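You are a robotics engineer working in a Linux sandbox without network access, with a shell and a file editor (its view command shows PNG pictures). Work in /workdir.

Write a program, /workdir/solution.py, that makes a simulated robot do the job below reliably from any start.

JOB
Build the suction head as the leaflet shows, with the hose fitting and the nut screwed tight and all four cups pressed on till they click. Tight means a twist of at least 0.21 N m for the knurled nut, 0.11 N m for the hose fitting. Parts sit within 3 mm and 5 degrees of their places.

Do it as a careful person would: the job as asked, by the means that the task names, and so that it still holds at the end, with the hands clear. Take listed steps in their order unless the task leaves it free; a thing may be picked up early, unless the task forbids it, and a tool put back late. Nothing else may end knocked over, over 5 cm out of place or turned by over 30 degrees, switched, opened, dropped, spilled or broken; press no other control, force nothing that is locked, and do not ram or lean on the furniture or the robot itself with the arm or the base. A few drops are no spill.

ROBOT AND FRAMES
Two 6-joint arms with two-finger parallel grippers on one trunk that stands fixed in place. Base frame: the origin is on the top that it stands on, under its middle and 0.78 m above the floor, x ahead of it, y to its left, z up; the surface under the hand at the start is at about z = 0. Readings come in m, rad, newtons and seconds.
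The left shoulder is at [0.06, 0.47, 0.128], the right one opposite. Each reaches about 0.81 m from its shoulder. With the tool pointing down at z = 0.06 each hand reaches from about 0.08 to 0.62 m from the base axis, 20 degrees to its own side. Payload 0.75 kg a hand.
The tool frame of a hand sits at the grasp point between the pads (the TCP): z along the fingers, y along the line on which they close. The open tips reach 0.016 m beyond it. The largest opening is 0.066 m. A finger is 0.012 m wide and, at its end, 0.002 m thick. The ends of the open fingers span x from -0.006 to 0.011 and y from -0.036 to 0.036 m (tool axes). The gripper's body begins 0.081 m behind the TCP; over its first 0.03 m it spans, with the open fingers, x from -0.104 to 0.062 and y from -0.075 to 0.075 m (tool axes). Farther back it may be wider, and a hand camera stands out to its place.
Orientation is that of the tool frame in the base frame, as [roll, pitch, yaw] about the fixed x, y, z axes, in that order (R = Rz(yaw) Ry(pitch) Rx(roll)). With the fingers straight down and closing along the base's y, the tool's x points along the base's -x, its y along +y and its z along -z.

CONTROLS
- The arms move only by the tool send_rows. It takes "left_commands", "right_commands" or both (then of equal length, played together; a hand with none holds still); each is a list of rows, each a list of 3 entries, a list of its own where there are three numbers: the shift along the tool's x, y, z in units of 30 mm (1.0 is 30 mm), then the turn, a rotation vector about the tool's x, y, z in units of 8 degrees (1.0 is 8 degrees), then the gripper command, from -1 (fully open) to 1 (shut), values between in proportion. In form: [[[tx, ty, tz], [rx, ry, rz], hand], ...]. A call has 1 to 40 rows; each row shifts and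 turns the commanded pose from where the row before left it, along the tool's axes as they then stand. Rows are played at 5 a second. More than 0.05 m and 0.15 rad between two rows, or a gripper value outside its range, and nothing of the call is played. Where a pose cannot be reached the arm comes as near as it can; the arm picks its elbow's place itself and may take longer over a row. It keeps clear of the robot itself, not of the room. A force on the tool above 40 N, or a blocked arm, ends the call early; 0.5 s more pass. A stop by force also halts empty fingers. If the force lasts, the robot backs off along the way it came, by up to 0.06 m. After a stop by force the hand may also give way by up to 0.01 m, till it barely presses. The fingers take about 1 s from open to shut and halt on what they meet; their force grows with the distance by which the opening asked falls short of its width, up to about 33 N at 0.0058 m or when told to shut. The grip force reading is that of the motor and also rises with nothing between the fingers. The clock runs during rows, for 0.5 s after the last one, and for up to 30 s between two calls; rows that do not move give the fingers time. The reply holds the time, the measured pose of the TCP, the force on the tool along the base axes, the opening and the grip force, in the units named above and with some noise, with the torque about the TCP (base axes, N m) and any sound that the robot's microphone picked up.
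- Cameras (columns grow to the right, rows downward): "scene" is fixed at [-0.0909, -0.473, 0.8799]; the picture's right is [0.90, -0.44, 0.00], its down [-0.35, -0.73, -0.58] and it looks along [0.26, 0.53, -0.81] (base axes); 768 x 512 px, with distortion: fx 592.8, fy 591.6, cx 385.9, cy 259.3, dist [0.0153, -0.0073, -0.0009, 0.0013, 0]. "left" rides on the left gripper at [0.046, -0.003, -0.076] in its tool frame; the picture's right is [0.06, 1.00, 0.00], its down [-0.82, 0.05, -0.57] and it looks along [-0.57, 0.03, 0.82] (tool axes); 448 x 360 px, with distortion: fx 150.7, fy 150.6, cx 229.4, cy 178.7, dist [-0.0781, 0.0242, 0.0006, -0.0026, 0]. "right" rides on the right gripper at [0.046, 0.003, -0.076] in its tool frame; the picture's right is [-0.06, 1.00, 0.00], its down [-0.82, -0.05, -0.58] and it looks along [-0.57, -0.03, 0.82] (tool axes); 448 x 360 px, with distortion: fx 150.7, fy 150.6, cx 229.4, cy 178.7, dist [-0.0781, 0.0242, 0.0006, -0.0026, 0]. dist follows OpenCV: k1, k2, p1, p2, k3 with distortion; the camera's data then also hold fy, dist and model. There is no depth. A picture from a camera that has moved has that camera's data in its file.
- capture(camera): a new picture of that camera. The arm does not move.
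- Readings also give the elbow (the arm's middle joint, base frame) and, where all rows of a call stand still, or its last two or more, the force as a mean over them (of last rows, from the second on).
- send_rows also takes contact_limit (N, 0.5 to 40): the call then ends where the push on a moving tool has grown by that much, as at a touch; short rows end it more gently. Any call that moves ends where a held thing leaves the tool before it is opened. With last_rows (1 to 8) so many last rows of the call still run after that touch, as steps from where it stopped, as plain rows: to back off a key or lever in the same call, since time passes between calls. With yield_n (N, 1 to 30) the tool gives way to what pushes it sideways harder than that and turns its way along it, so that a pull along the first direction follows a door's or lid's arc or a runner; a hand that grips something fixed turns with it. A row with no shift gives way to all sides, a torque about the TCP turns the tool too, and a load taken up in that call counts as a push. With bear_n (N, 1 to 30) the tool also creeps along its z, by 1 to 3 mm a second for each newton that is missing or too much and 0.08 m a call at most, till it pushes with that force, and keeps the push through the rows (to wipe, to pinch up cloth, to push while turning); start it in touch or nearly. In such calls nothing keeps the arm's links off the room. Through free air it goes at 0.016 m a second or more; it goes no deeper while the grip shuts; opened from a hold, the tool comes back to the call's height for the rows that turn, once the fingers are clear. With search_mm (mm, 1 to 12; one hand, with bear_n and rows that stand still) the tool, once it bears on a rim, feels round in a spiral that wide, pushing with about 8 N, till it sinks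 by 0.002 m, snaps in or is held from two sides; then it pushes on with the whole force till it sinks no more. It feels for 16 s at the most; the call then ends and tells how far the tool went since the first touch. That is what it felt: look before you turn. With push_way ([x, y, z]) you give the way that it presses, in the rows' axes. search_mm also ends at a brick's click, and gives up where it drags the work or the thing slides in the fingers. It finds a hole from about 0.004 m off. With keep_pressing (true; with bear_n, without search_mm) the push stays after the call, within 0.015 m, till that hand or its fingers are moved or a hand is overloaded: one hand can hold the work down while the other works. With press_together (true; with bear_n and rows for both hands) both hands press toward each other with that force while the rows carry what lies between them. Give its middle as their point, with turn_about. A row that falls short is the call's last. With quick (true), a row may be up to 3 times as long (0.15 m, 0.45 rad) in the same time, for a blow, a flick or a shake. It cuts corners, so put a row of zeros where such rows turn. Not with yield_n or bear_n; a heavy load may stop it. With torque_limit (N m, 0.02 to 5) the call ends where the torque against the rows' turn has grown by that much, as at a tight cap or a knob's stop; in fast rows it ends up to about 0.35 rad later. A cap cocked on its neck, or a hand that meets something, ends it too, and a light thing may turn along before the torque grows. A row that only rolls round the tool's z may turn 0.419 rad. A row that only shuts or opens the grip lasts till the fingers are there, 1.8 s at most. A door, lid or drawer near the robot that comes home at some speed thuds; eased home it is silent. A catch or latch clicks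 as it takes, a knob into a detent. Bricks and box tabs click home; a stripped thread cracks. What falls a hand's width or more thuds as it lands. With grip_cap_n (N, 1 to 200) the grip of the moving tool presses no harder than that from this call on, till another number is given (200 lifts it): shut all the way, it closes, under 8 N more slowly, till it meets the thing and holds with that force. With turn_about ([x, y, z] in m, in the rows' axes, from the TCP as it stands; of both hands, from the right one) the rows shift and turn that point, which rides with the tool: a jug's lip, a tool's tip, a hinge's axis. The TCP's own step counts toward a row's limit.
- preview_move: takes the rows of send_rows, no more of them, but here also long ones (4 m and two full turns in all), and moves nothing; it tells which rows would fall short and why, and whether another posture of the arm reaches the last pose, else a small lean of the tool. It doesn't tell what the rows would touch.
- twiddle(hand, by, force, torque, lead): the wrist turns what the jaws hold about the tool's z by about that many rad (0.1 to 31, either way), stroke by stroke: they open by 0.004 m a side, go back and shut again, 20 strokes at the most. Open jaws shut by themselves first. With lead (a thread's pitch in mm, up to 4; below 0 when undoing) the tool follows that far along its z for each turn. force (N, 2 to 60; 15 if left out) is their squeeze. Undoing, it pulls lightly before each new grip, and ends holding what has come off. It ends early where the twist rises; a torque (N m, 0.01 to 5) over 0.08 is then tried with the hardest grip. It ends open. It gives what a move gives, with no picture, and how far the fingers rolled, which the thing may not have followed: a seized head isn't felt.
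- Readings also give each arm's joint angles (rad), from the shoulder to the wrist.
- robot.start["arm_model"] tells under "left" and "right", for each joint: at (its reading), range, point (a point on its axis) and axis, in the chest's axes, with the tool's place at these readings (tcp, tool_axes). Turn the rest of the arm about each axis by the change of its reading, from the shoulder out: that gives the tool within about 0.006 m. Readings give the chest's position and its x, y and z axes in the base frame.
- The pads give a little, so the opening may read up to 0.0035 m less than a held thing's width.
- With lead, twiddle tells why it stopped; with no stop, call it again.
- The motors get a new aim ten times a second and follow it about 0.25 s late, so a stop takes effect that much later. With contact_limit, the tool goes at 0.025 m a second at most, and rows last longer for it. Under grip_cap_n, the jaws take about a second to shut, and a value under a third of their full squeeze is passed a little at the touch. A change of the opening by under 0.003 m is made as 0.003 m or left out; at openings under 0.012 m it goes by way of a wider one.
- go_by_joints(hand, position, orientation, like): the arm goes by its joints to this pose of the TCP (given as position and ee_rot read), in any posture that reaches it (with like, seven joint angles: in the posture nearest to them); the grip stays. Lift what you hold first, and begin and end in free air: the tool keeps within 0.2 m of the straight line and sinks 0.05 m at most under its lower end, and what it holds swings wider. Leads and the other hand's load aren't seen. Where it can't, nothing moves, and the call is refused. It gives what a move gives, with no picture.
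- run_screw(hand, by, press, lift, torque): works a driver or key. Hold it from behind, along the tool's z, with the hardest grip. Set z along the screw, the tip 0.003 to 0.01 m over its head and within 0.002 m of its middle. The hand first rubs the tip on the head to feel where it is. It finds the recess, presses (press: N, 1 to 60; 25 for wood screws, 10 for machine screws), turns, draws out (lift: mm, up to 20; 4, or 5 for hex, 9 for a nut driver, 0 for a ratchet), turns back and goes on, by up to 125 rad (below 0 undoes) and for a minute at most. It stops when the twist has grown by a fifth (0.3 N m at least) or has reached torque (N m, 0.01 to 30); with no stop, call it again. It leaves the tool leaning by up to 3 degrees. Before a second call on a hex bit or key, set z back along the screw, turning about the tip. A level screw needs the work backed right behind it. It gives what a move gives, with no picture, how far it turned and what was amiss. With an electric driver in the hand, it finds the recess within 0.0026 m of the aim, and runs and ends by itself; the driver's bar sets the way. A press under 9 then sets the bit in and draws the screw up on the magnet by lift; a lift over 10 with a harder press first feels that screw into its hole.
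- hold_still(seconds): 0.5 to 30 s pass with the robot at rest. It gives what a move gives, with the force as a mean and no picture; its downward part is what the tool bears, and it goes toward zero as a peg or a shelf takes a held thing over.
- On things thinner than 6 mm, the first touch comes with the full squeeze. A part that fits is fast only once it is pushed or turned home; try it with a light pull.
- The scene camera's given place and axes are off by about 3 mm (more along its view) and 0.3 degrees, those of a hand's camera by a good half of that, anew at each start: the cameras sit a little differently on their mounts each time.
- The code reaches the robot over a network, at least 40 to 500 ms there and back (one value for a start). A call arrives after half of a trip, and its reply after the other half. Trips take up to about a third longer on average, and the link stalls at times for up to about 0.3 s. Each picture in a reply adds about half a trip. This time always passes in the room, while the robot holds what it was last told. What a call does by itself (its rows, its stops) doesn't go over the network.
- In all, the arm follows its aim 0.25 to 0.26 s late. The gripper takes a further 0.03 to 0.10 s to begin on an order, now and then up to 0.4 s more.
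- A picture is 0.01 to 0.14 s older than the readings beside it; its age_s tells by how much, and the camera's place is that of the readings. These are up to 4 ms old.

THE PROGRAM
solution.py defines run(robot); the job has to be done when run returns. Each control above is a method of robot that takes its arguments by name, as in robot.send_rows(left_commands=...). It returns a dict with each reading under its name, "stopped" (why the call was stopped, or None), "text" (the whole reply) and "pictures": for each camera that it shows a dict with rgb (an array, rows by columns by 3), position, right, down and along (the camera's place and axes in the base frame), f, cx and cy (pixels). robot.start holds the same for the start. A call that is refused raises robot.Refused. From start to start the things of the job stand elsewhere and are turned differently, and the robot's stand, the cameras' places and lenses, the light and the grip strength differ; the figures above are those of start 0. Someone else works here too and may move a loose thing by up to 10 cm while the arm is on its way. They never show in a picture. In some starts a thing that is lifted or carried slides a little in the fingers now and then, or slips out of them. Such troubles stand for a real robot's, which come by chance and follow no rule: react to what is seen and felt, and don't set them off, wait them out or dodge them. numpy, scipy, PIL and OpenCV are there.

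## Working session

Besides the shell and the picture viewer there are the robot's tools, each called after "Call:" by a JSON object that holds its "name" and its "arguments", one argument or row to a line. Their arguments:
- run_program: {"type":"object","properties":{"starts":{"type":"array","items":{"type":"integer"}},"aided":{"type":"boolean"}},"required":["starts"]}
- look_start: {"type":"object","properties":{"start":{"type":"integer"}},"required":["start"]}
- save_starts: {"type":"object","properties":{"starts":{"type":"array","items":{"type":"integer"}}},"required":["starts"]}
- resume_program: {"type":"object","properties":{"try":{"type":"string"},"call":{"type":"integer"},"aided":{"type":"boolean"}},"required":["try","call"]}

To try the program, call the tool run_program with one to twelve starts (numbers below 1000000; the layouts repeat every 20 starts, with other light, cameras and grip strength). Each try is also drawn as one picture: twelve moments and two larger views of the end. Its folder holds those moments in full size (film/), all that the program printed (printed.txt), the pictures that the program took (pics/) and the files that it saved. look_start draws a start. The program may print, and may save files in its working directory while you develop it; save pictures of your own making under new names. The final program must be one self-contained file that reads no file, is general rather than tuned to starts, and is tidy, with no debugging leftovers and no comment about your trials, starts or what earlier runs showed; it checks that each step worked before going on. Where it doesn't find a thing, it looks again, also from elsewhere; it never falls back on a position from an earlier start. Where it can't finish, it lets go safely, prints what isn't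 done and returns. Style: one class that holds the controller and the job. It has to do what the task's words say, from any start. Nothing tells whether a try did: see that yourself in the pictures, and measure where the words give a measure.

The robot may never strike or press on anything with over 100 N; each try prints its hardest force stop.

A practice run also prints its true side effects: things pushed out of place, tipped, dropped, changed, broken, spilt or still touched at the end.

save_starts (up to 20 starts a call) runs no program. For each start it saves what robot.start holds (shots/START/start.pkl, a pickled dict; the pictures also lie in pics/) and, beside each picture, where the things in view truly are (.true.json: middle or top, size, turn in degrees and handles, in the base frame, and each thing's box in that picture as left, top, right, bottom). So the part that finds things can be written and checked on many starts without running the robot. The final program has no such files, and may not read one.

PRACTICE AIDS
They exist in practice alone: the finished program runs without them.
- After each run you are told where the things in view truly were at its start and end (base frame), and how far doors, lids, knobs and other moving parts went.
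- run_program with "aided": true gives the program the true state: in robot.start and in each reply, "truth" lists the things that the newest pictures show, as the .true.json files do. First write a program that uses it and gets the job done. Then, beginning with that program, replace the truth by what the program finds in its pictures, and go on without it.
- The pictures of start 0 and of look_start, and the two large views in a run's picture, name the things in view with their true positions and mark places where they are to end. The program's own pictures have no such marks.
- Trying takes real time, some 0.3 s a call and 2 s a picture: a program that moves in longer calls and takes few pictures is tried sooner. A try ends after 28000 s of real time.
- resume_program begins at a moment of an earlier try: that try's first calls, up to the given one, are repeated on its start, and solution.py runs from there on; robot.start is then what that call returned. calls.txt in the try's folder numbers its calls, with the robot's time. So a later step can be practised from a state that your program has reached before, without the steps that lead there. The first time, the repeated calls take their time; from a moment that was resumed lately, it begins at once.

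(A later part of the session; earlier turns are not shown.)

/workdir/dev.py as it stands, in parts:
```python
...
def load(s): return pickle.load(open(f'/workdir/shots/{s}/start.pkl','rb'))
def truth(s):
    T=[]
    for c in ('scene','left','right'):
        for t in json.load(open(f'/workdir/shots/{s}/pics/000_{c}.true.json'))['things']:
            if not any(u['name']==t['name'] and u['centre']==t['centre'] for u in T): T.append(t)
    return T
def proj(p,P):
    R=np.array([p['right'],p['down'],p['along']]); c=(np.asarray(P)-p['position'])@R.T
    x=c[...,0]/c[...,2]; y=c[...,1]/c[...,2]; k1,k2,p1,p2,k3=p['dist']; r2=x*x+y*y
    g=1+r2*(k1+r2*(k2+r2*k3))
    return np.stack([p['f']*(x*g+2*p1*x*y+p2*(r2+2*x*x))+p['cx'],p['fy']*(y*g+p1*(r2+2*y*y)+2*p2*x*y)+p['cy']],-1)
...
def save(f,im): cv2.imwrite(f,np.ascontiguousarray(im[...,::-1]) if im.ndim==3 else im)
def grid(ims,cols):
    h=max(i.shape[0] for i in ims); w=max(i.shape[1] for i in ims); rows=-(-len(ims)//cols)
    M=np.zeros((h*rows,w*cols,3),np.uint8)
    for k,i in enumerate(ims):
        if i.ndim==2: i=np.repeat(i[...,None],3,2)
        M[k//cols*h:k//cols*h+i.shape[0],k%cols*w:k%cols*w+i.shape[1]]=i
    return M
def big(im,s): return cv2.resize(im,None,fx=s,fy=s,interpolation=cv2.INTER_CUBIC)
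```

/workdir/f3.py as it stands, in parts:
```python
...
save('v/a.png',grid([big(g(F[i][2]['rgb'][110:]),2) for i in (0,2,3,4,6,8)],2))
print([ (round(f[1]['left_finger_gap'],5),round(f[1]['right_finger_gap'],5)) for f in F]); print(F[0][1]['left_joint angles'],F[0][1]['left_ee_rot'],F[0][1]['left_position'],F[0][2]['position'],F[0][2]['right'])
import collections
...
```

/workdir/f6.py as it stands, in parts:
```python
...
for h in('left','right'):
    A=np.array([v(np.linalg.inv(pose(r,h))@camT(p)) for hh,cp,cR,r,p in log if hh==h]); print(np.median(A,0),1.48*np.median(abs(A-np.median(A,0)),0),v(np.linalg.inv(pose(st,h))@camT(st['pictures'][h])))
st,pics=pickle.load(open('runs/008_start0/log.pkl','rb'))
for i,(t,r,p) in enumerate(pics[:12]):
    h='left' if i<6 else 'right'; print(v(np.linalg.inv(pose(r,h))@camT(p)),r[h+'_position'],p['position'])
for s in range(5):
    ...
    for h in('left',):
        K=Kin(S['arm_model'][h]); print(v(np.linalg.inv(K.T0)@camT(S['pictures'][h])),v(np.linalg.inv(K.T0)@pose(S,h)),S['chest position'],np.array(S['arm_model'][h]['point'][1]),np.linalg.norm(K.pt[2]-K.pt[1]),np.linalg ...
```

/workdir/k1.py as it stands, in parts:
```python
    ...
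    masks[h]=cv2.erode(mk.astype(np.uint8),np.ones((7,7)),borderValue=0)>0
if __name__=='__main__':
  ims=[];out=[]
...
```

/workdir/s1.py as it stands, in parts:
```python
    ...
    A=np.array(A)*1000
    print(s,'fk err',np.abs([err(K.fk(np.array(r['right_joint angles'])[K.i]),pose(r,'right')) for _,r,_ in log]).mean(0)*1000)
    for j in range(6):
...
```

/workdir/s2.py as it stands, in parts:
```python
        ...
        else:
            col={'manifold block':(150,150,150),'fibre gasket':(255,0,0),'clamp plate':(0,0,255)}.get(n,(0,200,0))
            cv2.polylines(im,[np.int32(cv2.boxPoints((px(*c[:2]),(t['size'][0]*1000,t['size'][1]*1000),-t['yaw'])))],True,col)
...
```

View /workdir/v/a.png

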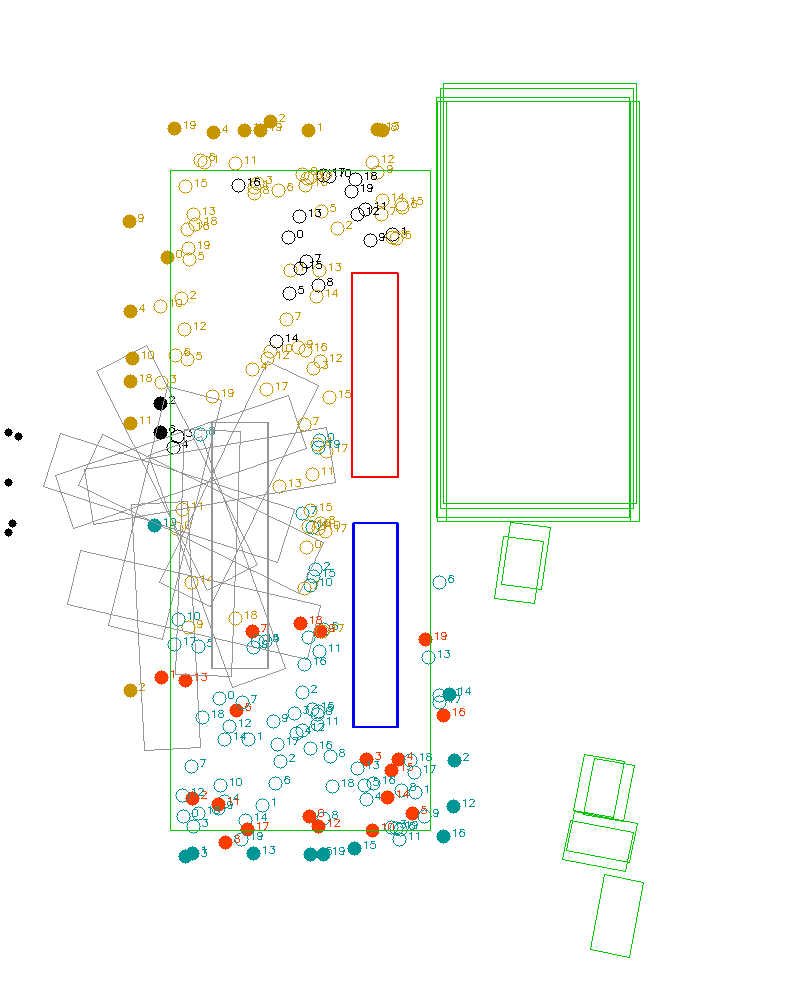

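```bash
mkdir -p /workdir/src && cd /workdir && cat > src/a_head.py <<'E'
"""Builds the suction head of the leaflet with a two-armed robot.

One Kalman filter holds the errors of both arms, the camera mounts and the poses of all
things, and is updated by fitting the things' edges to each picture. A sampling planner picks
grasps that keep clear of the rest. Each step is checked by sight or by feel, and tried again
where it failed.
"""
from types import SimpleNamespace as Record

import cv2
import numpy as np
from scipy.spatial import ConvexHull
from scipy.spatial.transform import Rotation

MM, DEG = 1e-3, np.pi / 180
EX, EY, EZ = np.eye(3)
DOWN = np.diag([-1.0, 1.0, -1.0])
OPEN = 66 * MM


# ---------------------------------------------------------------- geometry

def rot(vector):
    return cv2.Rodrigues(np.asarray(vector, float))[0]


def rotvec(R):
    return Rotation.from_matrix(R).as_rotvec()


def pose(R=np.eye(3), p=(0, 0, 0)):
    T = np.eye(4)
    T[:3, :3], T[:3, 3] = R, p
    return T


def inv(T):
    return pose(T[:3, :3].T, -T[:3, :3].T @ T[:3, 3])


def apply(T, points):
    return points @ np.swapaxes(T[..., :3, :3], -1, -2) + (T[..., None, :3, 3] if T.ndim > 2 else T[:3, 3])


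def shifted(T, offset):
    return pose(T[:3, :3], T[:3, 3] + offset)


def moved(T, step):
    """T turned about its own origin and shifted, by a rotation vector and an offset."""
    return pose(rot(step[:3]) @ T[:3, :3], T[:3, 3] + step[3:])


def step_to(goal, T):
    return np.r_[rotvec(goal[:3, :3] @ T[:3, :3].T), goal[:3, 3] - T[:3, 3]]


def norm(v):
    return np.linalg.norm(v, axis=-1)


def unit(v):
    return v / (norm(v)[..., None] + 1e-12)


def angle(a, b):
    return np.arccos(np.clip(unit(a) @ unit(b), -1, 1))


def swing(a, b):
    """The shortest rotation that takes direction a to direction b."""
    return rot(unit(np.cross(a, b)) * angle(a, b))


def skew(v):
    return np.array([[0, -v[2], v[1]], [v[2], 0, -v[0]], [-v[1], v[0], 0]])


def spread(turn, shift):
    """Standard deviations of a pose from degrees and millimetres, each one number or three."""
    return np.r_[np.ones(3) * turn * DEG, np.ones(3) * shift * MM]


def turns(axis, angles):
    """Rotation matrices about the y (1) or z (2) axis."""
    R = np.zeros(np.shape(angles) + (3, 3))
    i, j = (axis + 1) % 3, (axis + 2) % 3
    R[..., axis, axis] = 1
    R[..., i, i] = R[..., j, j] = np.cos(angles)
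    R[..., j, i], R[..., i, j] = np.sin(angles), -np.sin(angles)
    return R


# ---------------------------------------------------------------- shapes (given in mm)

def convex(points):
    points = np.array(points, float) * MM
    planes = np.unique(ConvexHull(points).equations.round(7), axis=0)
    return Record(points=points, planes=planes)


def slab(xs, ys, zs):
    return convex([(x, y, z) for x in xs for y in ys for z in zs])


def drum(r0, z0, r1, z1, x=0, sides=20):
    a = np.arange(sides) * 2 * np.pi / sides
    return convex(np.vstack([np.c_[x + r * np.cos(a), r * np.sin(a), z + 0 * a] for r, z in ((r0, z0), (r1, z1))]))


def line(a, b, count):
    """Edge samples: rows of a point and a tangent."""
    a, b = np.array(a) * MM, np.array(b) * MM
    return np.c_[np.linspace(a, b, 2 * count + 1)[1::2], np.tile(unit(b - a), (count, 1))]


def ring(x, y, z, r, count=14):
    a = np.arange(count) * 2 * np.pi / count
    return np.c_[np.c_[x + r * np.cos(a), y + r * np.sin(a), z + 0 * a] * MM, -np.sin(a), np.cos(a), 0 * a]


def rim(xs, ys, zs, pitch):
    """The top edges of a slab; the last column is the height of the side below them."""
    corners = [(xs[0], ys[0]), (xs[1], ys[0]), (xs[1], ys[1]), (xs[0], ys[1])]
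    rows = np.vstack([line((*a, zs[1]), (*b, zs[1]), int(norm(np.subtract(a, b)) / pitch))
                      for a, b in zip(corners, corners[1:] + corners[:1])])
    return np.c_[rows, np.full(len(rows), (zs[1] - zs[0]) * MM)]


def shape(pieces, edges=(), **more):
    points = np.vstack([piece.points for piece in pieces])
    edges = np.vstack([np.pad(e, ((0, 0), (0, 7 - e.shape[1]))) for e in edges] + [np.zeros((0, 7))])
    return Record(pieces=pieces, edges=edges, low=points.min(0), high=points.max(0), **more)


def turned(profile, edges=(), **more):
    """A body of revolution from (radius, height, radius, height) sections."""
    return shape([drum(*section) for section in profile], edges, profile=np.array(profile) * MM, **more)


BORES, PORT = (-84, -44, 44, 84), 122
BOARD = (-130, 130), (-330, 330), (0, 6)
RACK = (-84, -56), (125, 291), (6, 23)
BLOCK = (-108, 138), (-28, 28), (-32, 0)
GASKET = (-102, 102), (-23, 23), (0, 3)
PLATE = (-102, 102), (-22, 22), (0, 8)
RAILS = [slab((43, 107), (y - 3, y + 3), (6, 14)) for y in (-188, -62, 62, 188)]
SHAPES = dict(
    board=shape([slab(*BOARD), slab(*RACK)] + RAILS,
                [rim(*BOARD, 8), rim(*RACK, 5)] + [ring(-70, 208 + y, 23, 6.1) for y in (-67.5, -22.5, 22.5, 67.5)]),
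    block=shape([slab(*BLOCK), drum(4, 0, 4, 29, sides=8), drum(2.5, 0, 2.5, 7, -22, 8), drum(2.5, 0, 2.5, 7, 22, 8)],
                [rim(*BLOCK, 4)] + [ring(x, 0, 0, 6.3) for x in BORES + (PORT,)]),
    gasket=shape([slab(*GASKET)], [rim(*GASKET, 4)] + [ring(x, 0, 3, 6.2) for x in BORES]),
    plate=shape([slab(*PLATE)], [rim(*PLATE, 4)] + [ring(x, 0, 8, 5.4) for x in BORES + (0,)]),
    stem=turned([(5.8, 0, 5.8, 16), (9.3, 16, 9.3, 21.5), (4.7, 21.5, 4.7, 46), (3.6, 46, 3.6, 56)]),
    cup=turned([(8.5, 0, 8.5, 10), (8.5, 10, 13.2, 15), (13.2, 15, 11, 19), (11, 19, 15, 26)]),
    nut=turned([(14.7, 0, 14.7, 20)], [ring(0, 0, 20, 14.7, 28), ring(0, 0, 20, 4)]),
    fitting=turned([(5.6, 0, 5.6, 7), (11.8, 7, 11.8, 21), (8, 21, 8, 29.5), (9, 29.5, 9, 33)]),
    # What stands behind the board (the leaflet on its stand, and stock), in the board's frame.
    backdrop=shape([convex([(x, y, z) for x, z in ((132, 0), (335, 0), (335, 270), (264, 270)) for y in (-25, 425)]),
                    slab((185, 265), (-115, -15), (0, 70)), slab((250, 450), (-520, -200), (0, 115))]),
    trunk=shape([drum(58, 0, 58, 60, sides=12), drum(40, 60, 40, 500, sides=12)]),
    foot=shape([drum(105, 0, 105, 12, sides=12), drum(70, 12, 70, 170, sides=12)]))

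# One finger with the jaws shut, and the gripper's body, in the tool frame.
FINGER = [[(9.8, 0, 16.3), (0, 0, 15.6), (9.8, 2, 16.3), (0, 2, 15.6), (19.5, 26, -36.5), (21, 5.3, -38),
           (-25.4, 6.9, -53.4), (-20, 26, -50)],
          [(x, y, z) for x in (-19, 24) for y, z in ((6, -39), (31, -38), (36, -50), (36, -76), (8, -76))]]
FINGER_EDGES = [((9.75, 0.06, 16.41), (0.03, -0.25, 15.38), 4), ((-1.2, 0.1, 11.9), (-22.9, 6.1, -46.5), 20),
                ((10.2, 1.4, 13.8), (14.6, 13, -10.1), 14)]
BODY = (-104, 62), (-75, 75), (-135, -81)


def jaws(gap):
    """The two fingers at an opening."""
    def side(points, sign):
        return (np.array(points) + [0, gap / MM / 2, 0]) * [1, sign, 1]
    return shape([convex(side(piece, s)) for piece in FINGER for s in (-1, 1)],
                 [line(side(a, s), side(b, s), n) for a, b, n in FINGER_EDGES for s in (-1, 1)])


def hand_points(gap):
    """Points on the fingers and on the gripper's body, for checks of clearance."""
    wedge, root = np.array(FINGER[0], float), np.array(FINGER[1], float)
    ribs = [np.linspace(wedge[a], wedge[b], 7) for a, b in ((0, 5), (1, 6), (2, 4), (3, 7))]
    finger = np.vstack(ribs + [(ribs[0] + ribs[1]) / 2, (ribs[2] + ribs[3]) / 2, root]) + [0, gap / MM / 2, 0]
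    body = [(x, y, z) for x in np.linspace(*BODY[0], 7) for y in np.linspace(*BODY[1], 7) for z in BODY[2]
            if z == BODY[2][1] or x in BODY[0] or y in BODY[1]]
    return np.vstack([finger, finger * [1, -1, 1], body]) * MM


def distance(form, points, reach=30 * MM):
    """Distance of points from a shape; beyond reach it is only a lower bound."""
    result = np.maximum(form.low - points, points - form.high).max(-1)
    near = result < reach
    if near.any():
        close = points[near]
        result[near] = np.min([(close @ p.planes[:, :3].T + p.planes[:, 3]).max(1) for p in form.pieces], 0)
    return result


def hides(form, eye, points, margin):
    """Which points the shape, grown by a margin, hides from the eye."""
    hidden = np.zeros(len(points), bool)
    rays = points - eye
    middle = (form.low + form.high) / 2 - eye
    near = norm(np.cross(unit(rays), middle)) < norm(form.high - form.low) / 2 + 2 * MM
    for piece in form.pieces if near.any() else ():
        slope = rays[near] @ piece.planes[:, :3].T + 1e-12
        t = (margin - piece.planes[:, 3] - piece.planes[:, :3] @ eye) / slope
        enter, leave = np.where(slope < 0, t, 0).max(1), np.where(slope > 0, t, 9).min(1)
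        hidden[near] |= (enter < leave) & (enter < 1 - (2.5 * abs(margin) + MM) / norm(rays[near]))
    return hidden


# ---------------------------------------------------------------- pictures

def project(lens, points):
    depth = np.maximum(points[..., 2], 2 * MM)
    x, y = np.clip(points[..., 0] / depth, -4, 4), np.clip(points[..., 1] / depth, -4, 4)
    k1, k2, p1, p2, k3 = lens.dist
    r2 = x * x + y * y
    gain = 1 + r2 * (k1 + r2 * (k2 + r2 * k3))
    return np.stack([lens.fx * (x * gain + 2 * p1 * x * y + p2 * (r2 + 2 * x * x)) + lens.cx,
                     lens.fy * (y * gain + p1 * (r2 + 2 * y * y) + 2 * p2 * x * y) + lens.cy], -1)


def sight_lines(lens, pixels):
    K = np.array([[lens.fx, 0, lens.cx], [0, lens.fy, lens.cy], [0, 0, 1]])
    flat = cv2.undistortPoints(np.array(pixels, float).reshape(-1, 1, 2), K, lens.dist)[:, 0]
    return np.c_[flat, np.ones(len(flat))]


def sample(image, pixels, how=cv2.INTER_LINEAR):
    """The image at a two-dimensional array of pixel positions; zero outside."""
    return cv2.remap(image, pixels.astype(np.float32), None, how)


def within(mask, pixels):
    return sample(mask.view(np.uint8), pixels[None], cv2.INTER_NEAREST)[0] > 0 if len(pixels) else np.zeros(0, bool)


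def blur(image, sigma):
    return cv2.GaussianBlur(image, (0, 0), sigma)


def ramp(value, zero, one):
    return np.clip((value - zero) / (one - zero), 0, 1)


def edge_maps(image):
    """How clearly each pixel is an edge across each of eight directions."""
    smooth = blur(np.sqrt(image + 0.01), 0.8).reshape(*image.shape[:2], -1)
    gx, gy = (cv2.Sobel(smooth, -1, a, 1 - a).reshape(smooth.shape) / 8 for a in (1, 0))
    xx, xy, yy = (np.einsum('ijk,ijk->ij', a, b) for a, b in ((gx, gx), (gx, gy), (gy, gy)))
    power = xx + yy + 1e-9
    maps = []
    for a in np.arange(8) * np.pi / 8:
        c, s = np.float32(np.cos(a)), np.float32(np.sin(a))
        share = np.square((xx * c * c + 2 * xy * c * s + yy * s * s) / power)
        maps.append(share * share * power / (power + np.float32(0.025 ** 2)))
    return maps


def nearest_edges(image, pixels, normals, reach, falling=False):
    """Offset and strength of the best edge along each normal, within reach pixels."""
    steps = np.arange(-reach - 1, reach + 1.01, 0.5)
    along = pixels[:, None] + steps[None, :, None] * normals[:, None]
    sideways = (normals[:, ::-1] * [1, -1])[:, None]
    profile = sum(sample(image, along + k * sideways, cv2.INTER_CUBIC) for k in (-0.8, 0, 0.8)) / 3
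    change = profile[:, :-2] - profile[:, 2:]
    slope = np.maximum(change, 0) if falling else norm(change.reshape(*change.shape[:2], -1))
    middle = slope[:, 1:-1]
    merit = ((middle >= slope[:, :-2]) & (middle > slope[:, 2:])) * middle / (middle + 0.04)
    merit = merit * np.exp(-0.5 * (steps[2:-2] / reach) ** 2)
    best, rows = merit.argmax(1) + 1, np.arange(len(pixels))
    before, peak, after = (slope[rows, best + k] for k in (-1, 0, 1))
    found = merit.max(1) > 0
    offset = steps[best + 1] + 0.25 * (before - after) / np.minimum(before - 2 * peak + after, -1e-9)
    return np.where(found, offset, 0), peak * found


# ---------------------------------------------------------------- arm kinematics

def forward(arm, q):
    """Tool pose, joint axes and points on them, for joint angles (also for many at once)."""
    R1 = turns(2, q[..., 0])
    R3 = R1 @ turns(1, q[..., 1] + q[..., 2])
    R4 = R3 @ turns(2, q[..., 3])
    R = R4 @ turns(1, q[..., 4]) @ turns(2, q[..., 5])
    elbow = arm.shoulder + (R1 @ turns(1, q[..., 1] + arm.bend))[..., 2] * arm.lengths[0]
    wrist = elbow + R3[..., 2] * arm.lengths[1]
    T = np.zeros(q.shape[:-1] + (4, 4))
    T[..., :3, :3], T[..., :3, 3], T[..., 3, 3] = R, wrist + R[..., 2] * arm.lengths[2], 1
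    axes = np.stack([R1[..., 2], R1[..., 1], R1[..., 1], R3[..., 2], R4[..., 1], R[..., 2]], -2)
    shoulder = arm.shoulder + 0 * elbow
    return T, axes, np.stack([shoulder, shoulder, elbow, wrist, wrist, wrist], -2)


def inverse(arm, T):
    """Joint angles with the elbow up and the wrist bent down; not a number where out of reach."""
    upper, fore, hand = arm.lengths
    w = T[..., :3, 3] - hand * T[..., :3, 2] - arm.shoulder
    span = np.where(norm(w) < upper + fore, norm(w), np.nan)
    q1 = np.arctan2(w[..., 1], w[..., 0])
    lean = np.arctan2(norm(w[..., :2]), w[..., 2])
    q2 = lean - np.arccos(np.clip((upper ** 2 + span ** 2 - fore ** 2) / (2 * upper * span), -1, 1)) - arm.bend
    q23 = lean + np.arccos(np.clip((fore ** 2 + span ** 2 - upper ** 2) / (2 * fore * span), -1, 1))
    R = np.swapaxes(turns(2, q1) @ turns(1, q23), -1, -2) @ T[..., :3, :3]
    return np.stack([q1, q2, q23 - q2, np.arctan2(R[..., 1, 2], R[..., 0, 2]), np.arccos(np.clip(R[..., 2, 2], -1, 1)),
                     np.arctan2(R[..., 2, 1], -R[..., 2, 0])], -1)


def gravity(arm, q):
    """Rough torques of the arm's own weight about its joints."""
    T, axes, points = forward(arm, q)
    masses = ((1, 0.8, 0.35 * points[1] + 0.65 * points[2]), (2, 0.32, 0.67 * points[2] + 0.33 * points[3]),
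              (3, 0.41, 0.17 * points[2] + 0.83 * points[3]), (5, 0.77, apply(T, np.array([-10, 0, -100]) * MM)))
    torque = np.zeros(6)
    for last, mass, centre in masses:
        lever = centre - points[:last + 1]
        torque[:last + 1] += 9.81 * mass * (axes[:last + 1, 1] * lever[:, 0] - axes[:last + 1, 0] * lever[:, 1])
    return torque


def joint_errors(arm, q):
    """The matrix that takes an arm's error terms (offsets, sag, slack) to errors of its joints."""
    torque = gravity(arm, q)
    return np.hstack([np.eye(6), np.diag(torque)[:, 1:5], np.diag(np.tanh(torque / 0.03))[:, 3:]])
E
cat > src/b_core.py <<'E'


ARM_ERRORS = np.r_[0.012, 0.015, 0.02, 0.035, 0.035, 0.035, 0.003, 0.005, 0.015, 0.015, 0.003, 0.003, 0.003]
ARM_DRIFT = spread(0.15, 0.6)
FRICTION = np.array([2.0, 10.5, 7.0, 2.5, 2.2, 1.8]) * 1e-3
STRAIGHT_WRIST = 0.3


class SuctionHeadJob:
    """The controller and the job. A step that fails raises RuntimeError and is tried again."""

    def __init__(self, robot):
        self.robot = robot
        self.x, self.P = np.zeros(0), np.zeros((0, 0))
        self.things = []
        self.arms = [self.make_arm(name) for name in ('left', 'right')]
        self.scene = self.make_camera('scene', None, np.eye(4), spread(0.35, 3.5))
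        self.add('trunk', None, np.eye(4))
        for arm in self.arms:
            self.add('foot', None, pose(p=arm.shoulder * [1, 1, 0]))
        self.board = self.block = self.gasket = self.plate = None
        self.read(robot.start)

    # ------------------------------------------------------------ the model of the room

    def new_states(self, sigma):
        start = len(self.x)
        self.x, self.P = np.r_[self.x, 0 * sigma], np.pad(self.P, (0, len(sigma)))
        self.P[start:, start:] = np.diag(sigma ** 2)
        return slice(start, len(self.x))

    def make_arm(self, name):
        start = self.robot.start
        model, real = start['arm_model'][name], [0, 1, 3, 4, 5, 6]
        points, axes, at = (np.array(model[key])[real] for key in ('point', 'axis', 'at'))
        upper, fore, hand = points[2] - points[1], points[4] - points[2], model['tcp'] - points[4]
        signs = np.sign([axes[0, 2], 1, 1, axes[3] @ fore, 1, axes[5] @ hand])
        arm = Record(kind='arm', name=name, parent=None, signs=signs, shoulder=points[1] + start['chest position'],
                     lengths=norm(np.array([upper, fore, hand])), q=at * signs, aim=at * signs,
                     bend=np.arctan2(upper @ np.cross(axes[1], EZ), upper[2]) - at[1],
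                     limits=np.sort(np.array(model['range'])[real] * signs[:, None]),
                     errors=self.new_states(ARM_ERRORS), slot=self.new_states(ARM_DRIFT),
                     command=None, bias=np.zeros(6), heading=np.zeros(6), gap=OPEN, asked=OPEN, held=None)
        arm.base = self.tool_reading(start, name)
        arm.camera = self.make_camera(name, arm, inv(arm.base), spread(0.25, 1.8))
        arm.fingers = Record(kind='fingers', parent=arm, base=np.eye(4), slot=None, shape=jaws(OPEN))
        return arm

    def make_camera(self, name, parent, to_parent, sigma):
        picture = self.robot.start['pictures'][name]
        R = Rotation.from_matrix(np.array([picture[key] for key in ('right', 'down', 'along')]).T).as_matrix()
        lens = Record(fx=picture['f'], fy=picture['fy'], cx=picture['cx'], cy=picture['cy'],
                      dist=np.array(picture['dist'], float))
        return Record(kind='camera', name=name, parent=parent, base=to_parent @ pose(R, picture['position']),
                      slot=self.new_states(sigma), lens=lens, wood=None)

    def add(self, kind, parent, base, sigma=None):
        """A new thing, at a pose in its parent's frame; without sigma it is fixed there."""
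        thing = Record(kind=kind, shape=SHAPES[kind], parent=parent, base=base, fitted=False,
                       slot=None if sigma is None else self.new_states(sigma))
        self.things.append(thing)
        return thing

    def put(self, thing, parent, base, sigma):
        """Forgets where a thing was, and gives it a pose in its parent's frame."""
        thing.parent, thing.base = parent, base
        self.x[thing.slot] = self.P[thing.slot] = self.P[:, thing.slot] = 0
        self.loosen(thing, sigma)

    def loosen(self, thing, sigma):
        self.P[thing.slot, thing.slot] += np.diag(sigma ** 2)

    def hand_over(self, thing, parent, sigma):
        """From now on the thing moves with another parent; what is known of its pose is kept."""
        (T, G), (above, G_above) = self.frame(thing), self.frame(parent)
        F = np.eye(len(self.x))
        F[thing.slot] = np.linalg.solve(self.twists(above[:3, :3], T[:3, 3]), G - G_above)
        self.P = F @ self.P @ F.T
        thing.parent, thing.base, self.x[thing.slot] = parent, inv(above) @ T, 0
        self.loosen(thing, sigma)

    @staticmethod
    def twists(R, origin):
        return np.block([[R, np.zeros((3, 3))], [skew(origin) @ R, R]])

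    def true_tool(self, arm, q, reading):
        dq = joint_errors(arm, q) @ self.x[arm.errors]
        return moved(forward(arm, q + dq)[0] @ inv(forward(arm, q)[0]) @ reading, self.x[arm.slot])

    def where(self, node):
        if node is None:
            return np.eye(4)
        if node.kind == 'arm':
            return self.true_tool(node, node.q, node.base)
        return self.where(node.parent) @ (node.base if node.slot is None else moved(node.base, self.x[node.slot]))

    def frame(self, node):
        """A node's pose in the base frame, and the twist by which each state moves it."""
        if node is None:
            return np.eye(4), np.zeros((6, len(self.x)))
        above, G = self.frame(node.parent)
        if node.kind == 'arm':
            T, (_, axes, points) = self.where(node), forward(node, node.q)
            G[:, node.errors] = np.c_[axes, np.cross(points, axes)].T @ joint_errors(node, node.q)
        else:
            T = above @ (node.base if node.slot is None else moved(node.base, self.x[node.slot]))
        if node.slot is not None:
            G[:, node.slot] = self.twists(above[:3, :3], T[:3, 3])
        return T, G

    def between(self, a, b):
        """The pose of b in the frame of a."""
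        return inv(self.where(a)) @ self.where(b)

    @staticmethod
    def tool_reading(reply, name):
        return pose(Rotation.from_euler('xyz', reply[name + '_ee_rot']).as_matrix(), reply[name + '_position'])

    def read(self, reply):
        """Takes over the readings. What the model of an arm leaves unexplained fades as the arm moves."""
        for arm in self.arms:
            reading = self.tool_reading(reply, arm.name)
            step = step_to(reading, arm.base)
            keep = np.exp(-norm(step[:3]) / 1.0 - norm(step[3:]) / 0.25)
            self.x[arm.slot] *= keep
            self.P[arm.slot] *= keep
            self.P[:, arm.slot] *= keep
            self.loosen(arm, ARM_DRIFT * np.sqrt(1 - keep ** 2))
            arm.base, arm.q = reading, np.delete(reply[arm.name + '_joint angles'], 2) * arm.signs
            exact = inverse(arm, reading)
            if abs(exact - arm.q).max() < 0.02:
                arm.q = exact
            if reply[arm.name + '_finger_gap'] != arm.gap:
                arm.gap = reply[arm.name + '_finger_gap']
                arm.fingers.shape = jaws(arm.gap)
        return reply

    # ------------------------------------------------------------ fitting the model to pictures

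    def snap(self, camera):
        rgb = self.robot.capture(camera=camera.name)['pictures'][camera.name]['rgb']
        free = np.zeros(rgb.shape[:2], bool)
        free[5:-5 if camera.parent is None else -30, 5:-5] = True
        return Record(camera=camera, lens=camera.lens, image=rgb.astype(np.float32) / 255, free=free, maps={})

    def visible(self, view, thing, points):
        """Which of a thing's points (in the base frame) the camera sees."""
        C = self.where(view.camera)
        local = apply(inv(C), points)
        seen = within(view.free, project(view.lens, local)) & (local[:, 2] > 15 * MM)
        for other in self.things + [arm.fingers for arm in self.arms]:
            if seen.any() and other is not thing:
                back = inv(self.where(other))
                margin = (1.2 if other.kind in ('fingers', 'backdrop') else 0.4) * MM
                seen[seen] = ~hides(other.shape, apply(back, C[:3, 3]), apply(back, points[seen]), margin)
        return seen

    def edges_of(self, view, thing):
        """The edges that a thing should show: points and tangents in its own frame."""
        T, edges = self.where(thing), thing.shape.edges
        to_camera = inv(self.where(view.camera)) @ T
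        eye = inv(to_camera)[:3, 3]
        top = project(view.lens, apply(to_camera, edges[:, :3]))
        below = project(view.lens, apply(to_camera, edges[:, :3] - edges[:, 6:] * EZ))
        ahead = project(view.lens, apply(to_camera, edges[:, :3] + 0.1 * MM * edges[:, 3:6]))
        side = abs(((below - top) * unit(ahead - top)[:, ::-1] * [1, -1]).sum(1))
        facing = (np.cross(edges[:, 3:6], EZ) * (eye - edges[:, :3])).sum(1) > 0
        edges = edges[~(facing & (side > 0.6) & (side < 3.5)), :6]
        if thing.kind != 'fingers':
            edges = edges[~hides(thing.shape, eye, edges[:, :3], -0.2 * MM)]
        return edges[self.visible(view, thing, apply(T, edges[:, :3]))]

    def linearise(self, view, thing, edges):
        """Pixels and normals of edges, their motion by a twist of the thing, and that twist by the states."""
        (C, G_camera), (T, G) = self.frame(view.camera), self.frame(thing)
        points, tangents = apply(T, edges[:, :3]), edges[:, 3:6] @ T[:3, :3].T
        pixels = project(view.lens, apply(inv(C), points))
        by_shift = np.stack([project(view.lens, apply(inv(C), points + 1e-5 * e)) - pixels for e in np.eye(3)], -1) / 1e-5
        normals = unit(np.einsum('nij,nj->ni', by_shift, tangents))[:, ::-1] * [1, -1]
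        flow = np.concatenate([np.cross((points - T[:3, 3])[:, None], by_shift), by_shift], -1)
        return pixels, normals, flow, np.linalg.solve(self.twists(np.eye(3), T[:3, 3]), G - G_camera)

    def close_in(self, view, models, S):
        """Searches at random for the twists that put the edges near edges of the picture."""
        if 'edges' not in view.maps:
            view.maps['edges'] = edge_maps(view.image)
        flow = np.vstack([np.pad(m[2], ((0, 0), (0, 0), (6 * k, len(S) - 6 * k - 6))) for k, m in enumerate(models)])
        pixels, normals = (np.vstack([m[k] for m in models]) for k in (0, 1))
        some = slice(None, None, 1 + len(pixels) // 250)
        values, vectors = np.linalg.eigh(S)
        root = vectors * np.sqrt(np.maximum(values, 0))
        flow, pixels, normals = flow[some] @ root, pixels[some], normals[some]
        modes = np.linalg.svd(np.einsum('ni,nij->nj', normals, flow), full_matrices=False)[2][:8]
        flow = (flow @ modes.T).astype(np.float32)
        band = np.round(np.arctan2(normals[:, 1], normals[:, 0]) * 8 / np.pi).astype(int) % 8
        height, width = view.free.shape
        chance = np.random.default_rng(0)
        mean, cover = np.zeros(len(modes)), np.eye(len(modes))
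        for sigma, count in ((4, 2000), (4, 600), (2.5, 600), (2.5, 400), (1.3, 400), (1.3, 400), (1.3, 300)):
            if sigma not in view.maps:
                view.maps[sigma] = np.vstack([blur(m, sigma) * view.free for m in view.maps['edges']])
            tries = chance.multivariate_normal(mean, cover, count).astype(np.float32)
            at = np.clip(pixels + np.moveaxis(flow @ tries.T, 2, 0), 0, [width - 1, height - 1])
            at[..., 1] += band * height
            merit = sample(view.maps[sigma], at, cv2.INTER_NEAREST).mean(1) - 0.002 * (tries ** 2).sum(1)
            best = tries[np.argsort(-merit)[:30]]
            mean, cover = best[:8].mean(0), 1.2 * np.cov(best.T) + 0.02 ** 2 * np.eye(len(modes))
        return root @ modes.T @ mean

    def fit(self, view, things, commit=True):
        """Fits things to a picture. Gives, for each, the number of edge points in view and the share that match."""
        start = self.x.copy()
        scores = [(0, 0.0)] * len(things)
        for reach in (None, 3.5, 2.5, 2, 1.5, 1.5):
            if reach in (None, 3.5, 2):
                edges = [self.edges_of(view, thing) for thing in things]
                shown = [k for k in range(len(things)) if len(edges[k]) >= 8]
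                if not shown:
                    self.x = start
                    return scores
            models = [self.linearise(view, things[k], edges[k]) for k in shown]
            Z = np.vstack([m[3] for m in models])
            S = Z @ self.P @ Z.T + np.diag(np.tile(spread(0.06, 0.12), len(shown)) ** 2)
            J = np.vstack([np.pad(np.einsum('ni,nij->nj', m[1], m[2]), ((0, 0), (6 * k, len(S) - 6 * k - 6)))
                           for k, m in enumerate(models)])
            if reach is None:
                if np.percentile(np.einsum('ni,ij,nj->n', J, S, J), 70) > 1.5 ** 2:
                    self.x = start + self.P @ Z.T @ np.linalg.solve(S, self.close_in(view, models, S))
                continue
            offset, strength = np.hstack([nearest_edges(view.image, m[0], m[1], reach) for m in models])
            y = Z @ (self.x - start)
            target = offset + J @ y
            for _ in range(4):
                weight = ramp(strength, 0.012, 0.05) / (1 + ((target - J @ y) * 4 / reach) ** 2) ** 2 / 0.4 ** 2
                A = J.T @ (weight[:, None] * J)
                pull = np.linalg.solve(np.eye(len(S)) + A @ S, J.T @ (weight * target))
                y = S @ pull
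            self.x = start + self.P @ Z.T @ pull
        matched = np.split(ramp(strength, 0.012, 0.05) * (abs(target - J @ y) < 0.6),
                           np.cumsum([len(m[0]) for m in models])[:-1])
        for k, match in zip(shown, matched):
            scores[k] = (len(match), float(match.mean()))
        if commit:
            gain = self.P @ Z.T
            self.P = self.P - gain @ np.linalg.solve(np.eye(len(S)) + A @ S, A) @ gain.T
            self.P = (self.P + self.P.T) / 2
        return scores
E
cat > build.sh <<'E'
#!/bin/bash
cd /workdir; cat src/*.py > job.py
E
chmod +x build.sh; ./build.sh; cat > t1.py <<'E'
from job import *
import dev,time
st=dev.load(0); R=Record(start=st); J=SuctionHeadJob(R)
for a in J.arms:
    print(a.signs,a.lengths,a.bend,a.q,a.aim,step_to(forward(a,a.aim)[0],a.base)*1000,inverse(a,a.base),gravity(a,a.q))
E
python3 t1.py
```

```text
[-1.  1.  1. -1.  1. -1.] [0.30588091 0.29999113 0.19973149] 0.196018875597611 [-9.19695927e-01  3.50177220e-01  1.09521032e+00  9.99547531e-04
  1.71386743e+00 -9.13896527e-01] [-9.19090e-01  3.49410e-01  1.09642e+00 -8.70000e-04  1.71339e+00
 -9.12980e-01] [-1.16220314  1.46678473 -0.543921   -0.18302049  0.08307419 -0.01001935] [-9.19695927e-01  3.50177220e-01  1.09521032e+00  9.99547531e-04
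  1.71386743e+00 -9.13896527e-01] [ 0.00000000e+00  6.73152970e+00  3.58299428e+00 -6.00931174e-02
  3.28155550e-02  1.10219104e-03]
[1. 1. 1. 1. 1. 1.] [0.30585398 0.29996643 0.19972454] 0.19601575733586643 [4.74123119e-01 1.80930440e-02 1.54826789e+00 5.01541266e-04
 1.59069809e+00 4.72490419e-01] [4.74560e-01 1.76300e-02 1.54968e+00 1.70000e-04 1.59034e+00 4.71410e-01] [-0.54954803  0.3817491   1.51573231 -0.26907119 -0.03492365 -0.25278798] [4.74123119e-01 1.80930440e-02 1.54826789e+00 5.01541266e-04
 1.59069809e+00 4.72490419e-01] [ 0.00000000e+00  4.92135304e+00  3.63356093e+00  3.39985449e-02
  5.56027488e-02 -4.97936865e-04]
```

```bash
cd /workdir && df -h . | tail -1; du -sh runs; python3 - <<'E'
import re
s=open('src/b_core.py').read()
old=s[s.index("    def snap(self, camera):"):s.index("    def edges_of(")]
new='''    def snap(self, camera):
        rgb = self.robot.capture(camera=camera.name)['pictures'][camera.name]['rgb']
        return self.make_view(camera, rgb)

    def make_view(self, camera, rgb):
        """A picture, with masks of what is free of the arms, and clear of the fingers too."""
        view = Record(camera=camera, lens=camera.lens, image=rgb.astype(np.float32) / 255, maps={},
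                      free=np.zeros(rgb.shape[:2], bool))
        view.free[5:-5 if camera.parent is None else -30, 5:-5] = True
        back = inv(self.where(camera))
        for arm in self.arms:
            if arm is not camera.parent:
                _, _, joints = forward(arm, arm.q)
                cube = slab(*[(-36, 36)] * 3).points
                hulls = [np.vstack([cube + a, cube + b]) for a, b in zip(joints[1:3], joints[2:4])]
                hulls += [apply(self.where(arm), piece.points) for piece in arm.fingers.shape.pieces + WRIST.pieces]
                view.free &= ~silhouette(view, [apply(back, points) for points in hulls], 2)
        view.clear = view.free
        if camera.parent is not None:
            to_camera = self.between(camera, camera.parent)
            fingers = [apply(to_camera, piece.points) for piece in camera.parent.fingers.shape.pieces]
            view.clear = view.free & ~silhouette(view, fingers, 2)
        return view

    def visible(self, view, thing, points):
        """Which of a thing's points (in the base frame) the camera sees."""
        C = self.where(view.camera)
        local = apply(inv(C), points)
        mask = view.free if thing.kind == 'fingers' else view.clear
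        seen = within(mask, project(view.lens, local)) & (local[:, 2] > 15 * MM)
        for other in self.things:
            if seen.any() and other is not thing:
                back = inv(self.where(other))
                seen[seen] = ~hides(other.shape, apply(back, C[:3, 3]), apply(back, points[seen]), 0.4 * MM)
        return seen

'''
s=s.replace(old,new).replace("blur(m, sigma) * view.free","blur(m * view.clear, sigma)")
open('src/b_core.py','w').write(s)
s=open('src/a_head.py').read()
s=s.replace("BODY = (-104, 62), (-75, 75), (-135, -81)\n","BODY = (-104, 62), (-75, 75), (-135, -81)\nWRIST = shape([slab(*BODY), slab((-35, 35), (-35, 35), (-230, -135))])\n")
s=s.replace('''def blur(image''','''def silhouette(view, hulls, grow=0):
    """The mask of convex bodies, each given by its corners in the camera's frame."""
    mask = np.zeros(view.image.shape[:2], np.uint8)
    for points in hulls:
        if points[:, 2].min() > 5 * MM:
            corners = np.round(project(view.lens, points) * 8).astype(np.int32)
            cv2.fillConvexPoly(mask, cv2.convexHull(corners), 1, shift=3)
    return cv2.dilate(mask, np.ones((2 * grow + 1,) * 2)) > 0


def blur(image''')
open('src/a_head.py','w').write(s)
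E
cat > src/c_find.py <<'E'

    # ------------------------------------------------------------ finding the large things

    def likeness(self, view, kind):
        """For each pixel, from 0 to 1, how much its colour is that of a kind of thing."""
        if 'tint' not in view.maps:
            logs = np.log(blur(view.image, 0.6) + 0.03)
            view.maps['tint'] = logs - logs[..., 1:2] * np.float32([1, 0, 1])
        if 'wood' not in view.maps:
            xs, ys = np.meshgrid(np.linspace(-0.12, 0.12, 12), np.linspace(-0.32, 0.32, 30))
            points = apply(self.where(self.board), np.c_[xs.ravel(), ys.ravel(), np.full(xs.size, self.board_top)])
            points = points[self.visible(view, self.board, points)]
            if len(points) > 25 or view.camera.wood is None and len(points):
                pixels = project(view.lens, apply(inv(self.where(view.camera)), points))
                view.camera.wood = np.median(sample(view.maps['tint'], pixels[None])[0], 0)
            view.maps['wood'] = np.float32([0.1, -0.6, -0.25]) if view.camera.wood is None else view.camera.wood
        if kind not in view.maps:
            red, light, blue = np.moveaxis(view.maps['tint'] - view.maps['wood'], 2, 0)
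            view.maps[kind] = LIKENESS[kind](red, light, blue).astype(np.float32)
        return view.maps[kind]

    def rectangles(self, view, size, height, likeness, yaws):
        """The best places (x, y, yaw) of a level rectangle, by its edges and by what it holds."""
        cell, count, middle = 4 * MM, 300, np.array([0.3, 0.0])
        axis = (np.arange(count) - count / 2) * cell
        points = np.stack([*np.meshgrid(axis + middle[0], axis + middle[1]), np.full((count, count), height)], -1)
        local = apply(inv(self.where(view.camera)), points)
        pixels = np.where(local[..., 2:] > 0, project(view.lens, local), -9)
        top = sample(blur(np.sqrt(view.image), 0.8), pixels)
        known = sample(view.clear.astype(np.float32), pixels)
        inner = (sample(likeness, pixels) - 0.35) * known
        known = cv2.erode(known, np.ones((3, 3)))
        long, wide = np.round(np.array(size) / cell / 2).astype(int)
        found = []
        for yaw in yaws:
            M = cv2.getRotationMatrix2D((count / 2, count / 2), yaw / DEG, 1)
            colours, holds, valid = (cv2.warpAffine(a, M, (count, count)) for a in (top, inner, known))
            gx, gy = (cv2.transform(cv2.Sobel(colours, -1, a, 1 - a) ** 2, np.ones((1, 3))) for a in (1, 0))
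            ends = cv2.blur(cv2.dilate(valid * gx / (gx + 3 * gy + 0.04), np.ones((1, 2))), (2, 2 * wide))
            sides = cv2.blur(cv2.dilate(valid * gy / (gy + 3 * gx + 0.04), np.ones((2, 1))), (2 * long, 2))
            score = (np.roll(ends, long, 1) + np.roll(ends, -long, 1)) / 6 + cv2.blur(holds, (2 * long, 2 * wide))
            score += (np.roll(sides, wide, 0) + np.roll(sides, -wide, 0)) / 3
            _, best, _, at = cv2.minMaxLoc(score)
            found.append((best, *(middle + (cv2.invertAffineTransform(M) @ [*at, 1] - count / 2) * cell), yaw))
        places = []
        for _, x, y, yaw in sorted(found, reverse=True):
            if all(norm(np.array([x - a, y - b])) > 0.02 or abs(np.sin(yaw - c)) > 0.12 for a, b, c in places):
                places.append((x, y, yaw))
        return places[:3]

    def hole_contrast(self, view, thing):
        """How much more the picture changes at the thing's holes than beside them."""
        holes = np.array([(x, 0, 0) for x in BORES + (PORT,)]) * MM
        spots = np.vstack([ring(0, 0, 0, r, 8)[:, :3] for r in (2, 4.5)])
        T, back = self.where(thing), inv(self.where(view.camera))
        grey = [sample(view.image, project(view.lens, apply(back @ T, holes[:, None] + spots + side * 14 * MM * EY))).mean(2)
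                for side in (-1, 0, 1)]
        plain = (grey[0] + grey[2]).mean(1, keepdims=True) / 2
        contrast = np.minimum(abs(grey[1] - plain).mean(1) / (plain[:, 0] + 0.02), 0.3) / 0.3
        return (contrast * self.visible(view, thing, apply(T, holes))).mean()

    def find_slab(self, view, thing, heights, sigma):
        """Searches a picture for the board, block, gasket or plate. Gives the share of its edges that match."""
        form = dict(board=BOARD, block=BLOCK, gasket=GASKET, plate=PLATE)[thing.kind]
        size, centre = np.ptp(form, axis=1) * MM, np.array([np.mean(form[0]), 0, form[2][1]]) * MM
        if thing is self.board:
            likeness, yaws = ramp(view.image[..., 1], 0, 2 * np.median(view.image[..., 1]) + 0.3), np.arange(-8, 9) * DEG
        else:
            likeness, yaws = self.likeness(view, thing.kind), np.arange(0, 180, 3) * DEG
            likeness = likeness * ~self.covered(view, [self.backdrop])
        before, best = (self.x.copy(), self.P.copy(), thing.parent, thing.base), None
        parent = None if thing is self.board else self.board
        for height in heights:
            for x, y, yaw in self.rectangles(view, size[:2], height, likeness, yaws):
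                for half_turn in (0, np.pi) if thing is self.block else (0,):
                    T = pose(rot(EZ * (yaw + half_turn)), [x, y, height]) @ pose(p=-centre)
                    self.x, self.P = before[0].copy(), before[1].copy()
                    self.put(thing, parent, inv(self.where(parent)) @ T, sigma)
                    (count, share), = self.fit(view, [thing])
                    merit = share * np.sqrt(count / len(thing.shape.edges))
                    merit += 0.3 * self.hole_contrast(view, thing) if thing is self.block else 0
                    if best is None or merit > best[0]:
                        best = merit, (self.x, self.P, thing.parent, thing.base)
        self.x, self.P, thing.parent, thing.base = best[1] if best[0] > 0.3 else before
        return best[0]

    def covered(self, view, things):
        back = inv(self.where(view.camera))
        return silhouette(view, [apply(back @ self.where(t), piece.points) for t in things for piece in t.shape.pieces])
E
python3 - <<'E'
s=open('/workdir/src/b_core.py').read()
s=s.replace('''

ARM_ERRORS''','''

# Colours, from the logarithms of red to green, of brightness and of blue to green, each beside the board's wood.
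LIKENESS = dict(
    block=lambda red, light, blue: ramp(light, -0.45, -0.1) * ramp(blue, 0.05, 0.15) * ramp(abs(red + 0.1), 0.4, 0.25),
    gasket=lambda red, light, blue: ramp(red, 0.25, 0.6) * ramp(blue, -0.55, -0.35),
    plate=lambda red, light, blue: ramp(red, -0.4, -0.8) * ramp(blue, 0.35, 0.55),
    stem=lambda red, light, blue: ramp(blue, -0.3, -0.9) * ramp(red, 0.5, 0.35),
    cup=lambda red, light, blue: ramp(red, -0.3, -0.9) * ramp(blue, 0.5, 0.35),
    fitting=lambda red, light, blue: ramp(red, 0.25, 0.5) * ramp(blue, -0.25, -0.5))
ARM_ERRORS''',1)
s=s.replace("        self.board = self.block = self.gasket = self.plate = None\n","""        self.board_top = BOARD[2][1] * MM
        self.board, self.block, self.gasket, self.plate = (self.add(kind, None, pose(p=-EZ), np.zeros(6))
                                                           for kind in ('board', 'block', 'gasket', 'plate'))
        self.backdrop = self.add('backdrop', self.board, np.eye(4))
""")
open('/workdir/src/b_core.py','w').write(s)
E
./build.sh; cat > t1.py <<'E'
from job import *
import dev,time,sys
np.set_printoptions(precision=1,suppress=True,linewidth=170)
def overlay(J,v,things=None,s=2,C=None):
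    im=dev.big((255*v.image**.7).astype(np.uint8),s).copy(); im[dev.big(v.clear.astype(np.uint8),s)==0]//=2
    back=inv(J.where(v.camera))
    for t in things or [J.board,J.block,J.gasket,J.plate]:
        E=J.edges_of(v,t)
        for u in project(v.lens,apply(back@J.where(t),E[:,:3])): cv2.circle(im,tuple(np.round((u+.5)*s-.5).astype(int)),1,(0,255,0),-1)
    return im
if __name__=='__main__':
  ims=[]
  for s in range(20):
    st=dev.load(s); J=SuctionHeadJob(Record(start=st)); t0=time.time()
    v=J.make_view(J.scene,st['pictures']['scene']['rgb']); out=[]
    m=[J.find_slab(v,J.board,[.006],spread([.05,.05,1],[6,6,.1])),J.find_slab(v,J.gasket,[.017],spread([.1,.1,2],[6,6,.2])),J.find_slab(v,J.plate,[.022],spread([.1,.1,2],[6,6,.2])),J.find_slab(v,J.block,[.037],spread([3,3,2],[6,6,3]))]
    T=dev.truth(s)
    for t,n,c in((J.board,'suction kit board',0),(J.gasket,'fibre gasket',0),(J.plate,'clamp plate',0),(J.block,'manifold block',.015)):
        g=[u for u in T if u['name']==n]; W=J.where(t)
        if g: out.append(str(np.r_[((W[:3,3]+W[:3,0]*c-g[0]['centre'])*1000)[:2],(np.arctan2(W[1,0],W[0,0])/DEG-g[0]['yaw']+180)%360-180].round().astype(int)))
    print(s,np.round(m,2).tolist(),*out,round(time.time()-t0,1)); ims.append(overlay(J,v,s=1))
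  dev.save('v/a.png',dev.grid(ims[:9],3))
E
python3 t1.py
```

```text
/dev/vda        252G  1.6G   80G   2% /
155M	runs
0 [0.75, 0.81, 0.8, 1.29] [ 4 -3 90] [   4   -3 -180] [   4   -3 -180] [ 5 -3  0] 1.1
1 [0.32, 0.73, 0.46, 1.07] [353 284  90] [  11    8 -180] [-124  130  155] [10  6  1] 0.9
2 [0.56, 0.75, 0.81, 1.15] [ 2  2 90] [   3 -250  180] [  2   1 180] [2 2 0] 1.0
3 [0.63, 0.9, 0.77, 1.3] [ 1 -1 90] [   2   -1 -180] [  2  -1 180] [ 1 -1  0] 1.0
4 [0.8, 0.49, 0.78, 1.27] [-1  3 90] [  22    4 -180] [  -1    4 -180] [0 4 0] 1.0
5 [0.75, 0.82, 0.59, 1.17] [-5  0 91] [  -5    1 -179] [  -4    0 -180] [-6  0  0] 1.0
6 [0.8, 0.83, 0.79, 1.27] [ 3  1 90] [   3    2 -180] [   4    2 -180] [3 1 0] 1.0
7 [0.65, 0.83, 0.8, 0.76] [ 0  3 90] [  -1    4 -180] [   0    3 -180] [-1  3 -1] 1.0
8 [0.72, 0.97, 0.65, 0.84] [ 3 -2 90] [  4  -2 180] [  2  -3 180] [ 1 -2  0] 1.0
9 [0.34, 0.89, 0.85, 0.76] [346 296  90] [  -1 -260  180] [ -3  -9 180] [-2 -9 -1] 0.9
10 [0.6, 0.7, 0.76, 1.23] [ 4 -3 90] [   6 -256  180] [   4   -3 -180] [ 3 -2  0] 0.9
11 [0.66, 0.8, 0.93, 1.28] [ 3  1 90] [   4    2 -180] [  3   2 180] [3 1 0] 1.0
12 [0.85, 0.98, 0.79, 1.19] [   4    2 -180] [   4    2 -180] [3 2 0] 1.0
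13 [0.79, 0.8, 0.77, 1.27] [ 3 -1 90] [  4  -1 180] [  3  -1 180] [3 0 0] 1.0
14 [0.81, 0.97, 0.84, 1.03] [ 3  2 90] [   5    3 -180] [   3    2 -180] [2 2 0] 0.9
15 [0.33, 0.45, 0.76, 1.29] [386 297  89] [-149 -149  178] [ 14   6 179] [14  8 -1] 0.9
16 [0.43, 0.48, 0.51, 1.23] [-5 -6 89] [  21  102 -178] [ -8  -6 179] [-9 -6  0] 0.9
17 [0.39, 0.45, 0.49, 1.22] [395 131  90] [-130 -153 -180] [   4   -2 -180] [ 4 -2  0] 0.9
18 [0.4, 0.6, 0.61, 1.25] [406  19  90] [429 125 180] [ -3  20 180] [-1 17  0] 0.9
19 [0.45, 0.07, 0.63, 1.09] [-2 22 89] [-367  -57   90] [  -5   19 -180] [-2 17  0] 0.9
```

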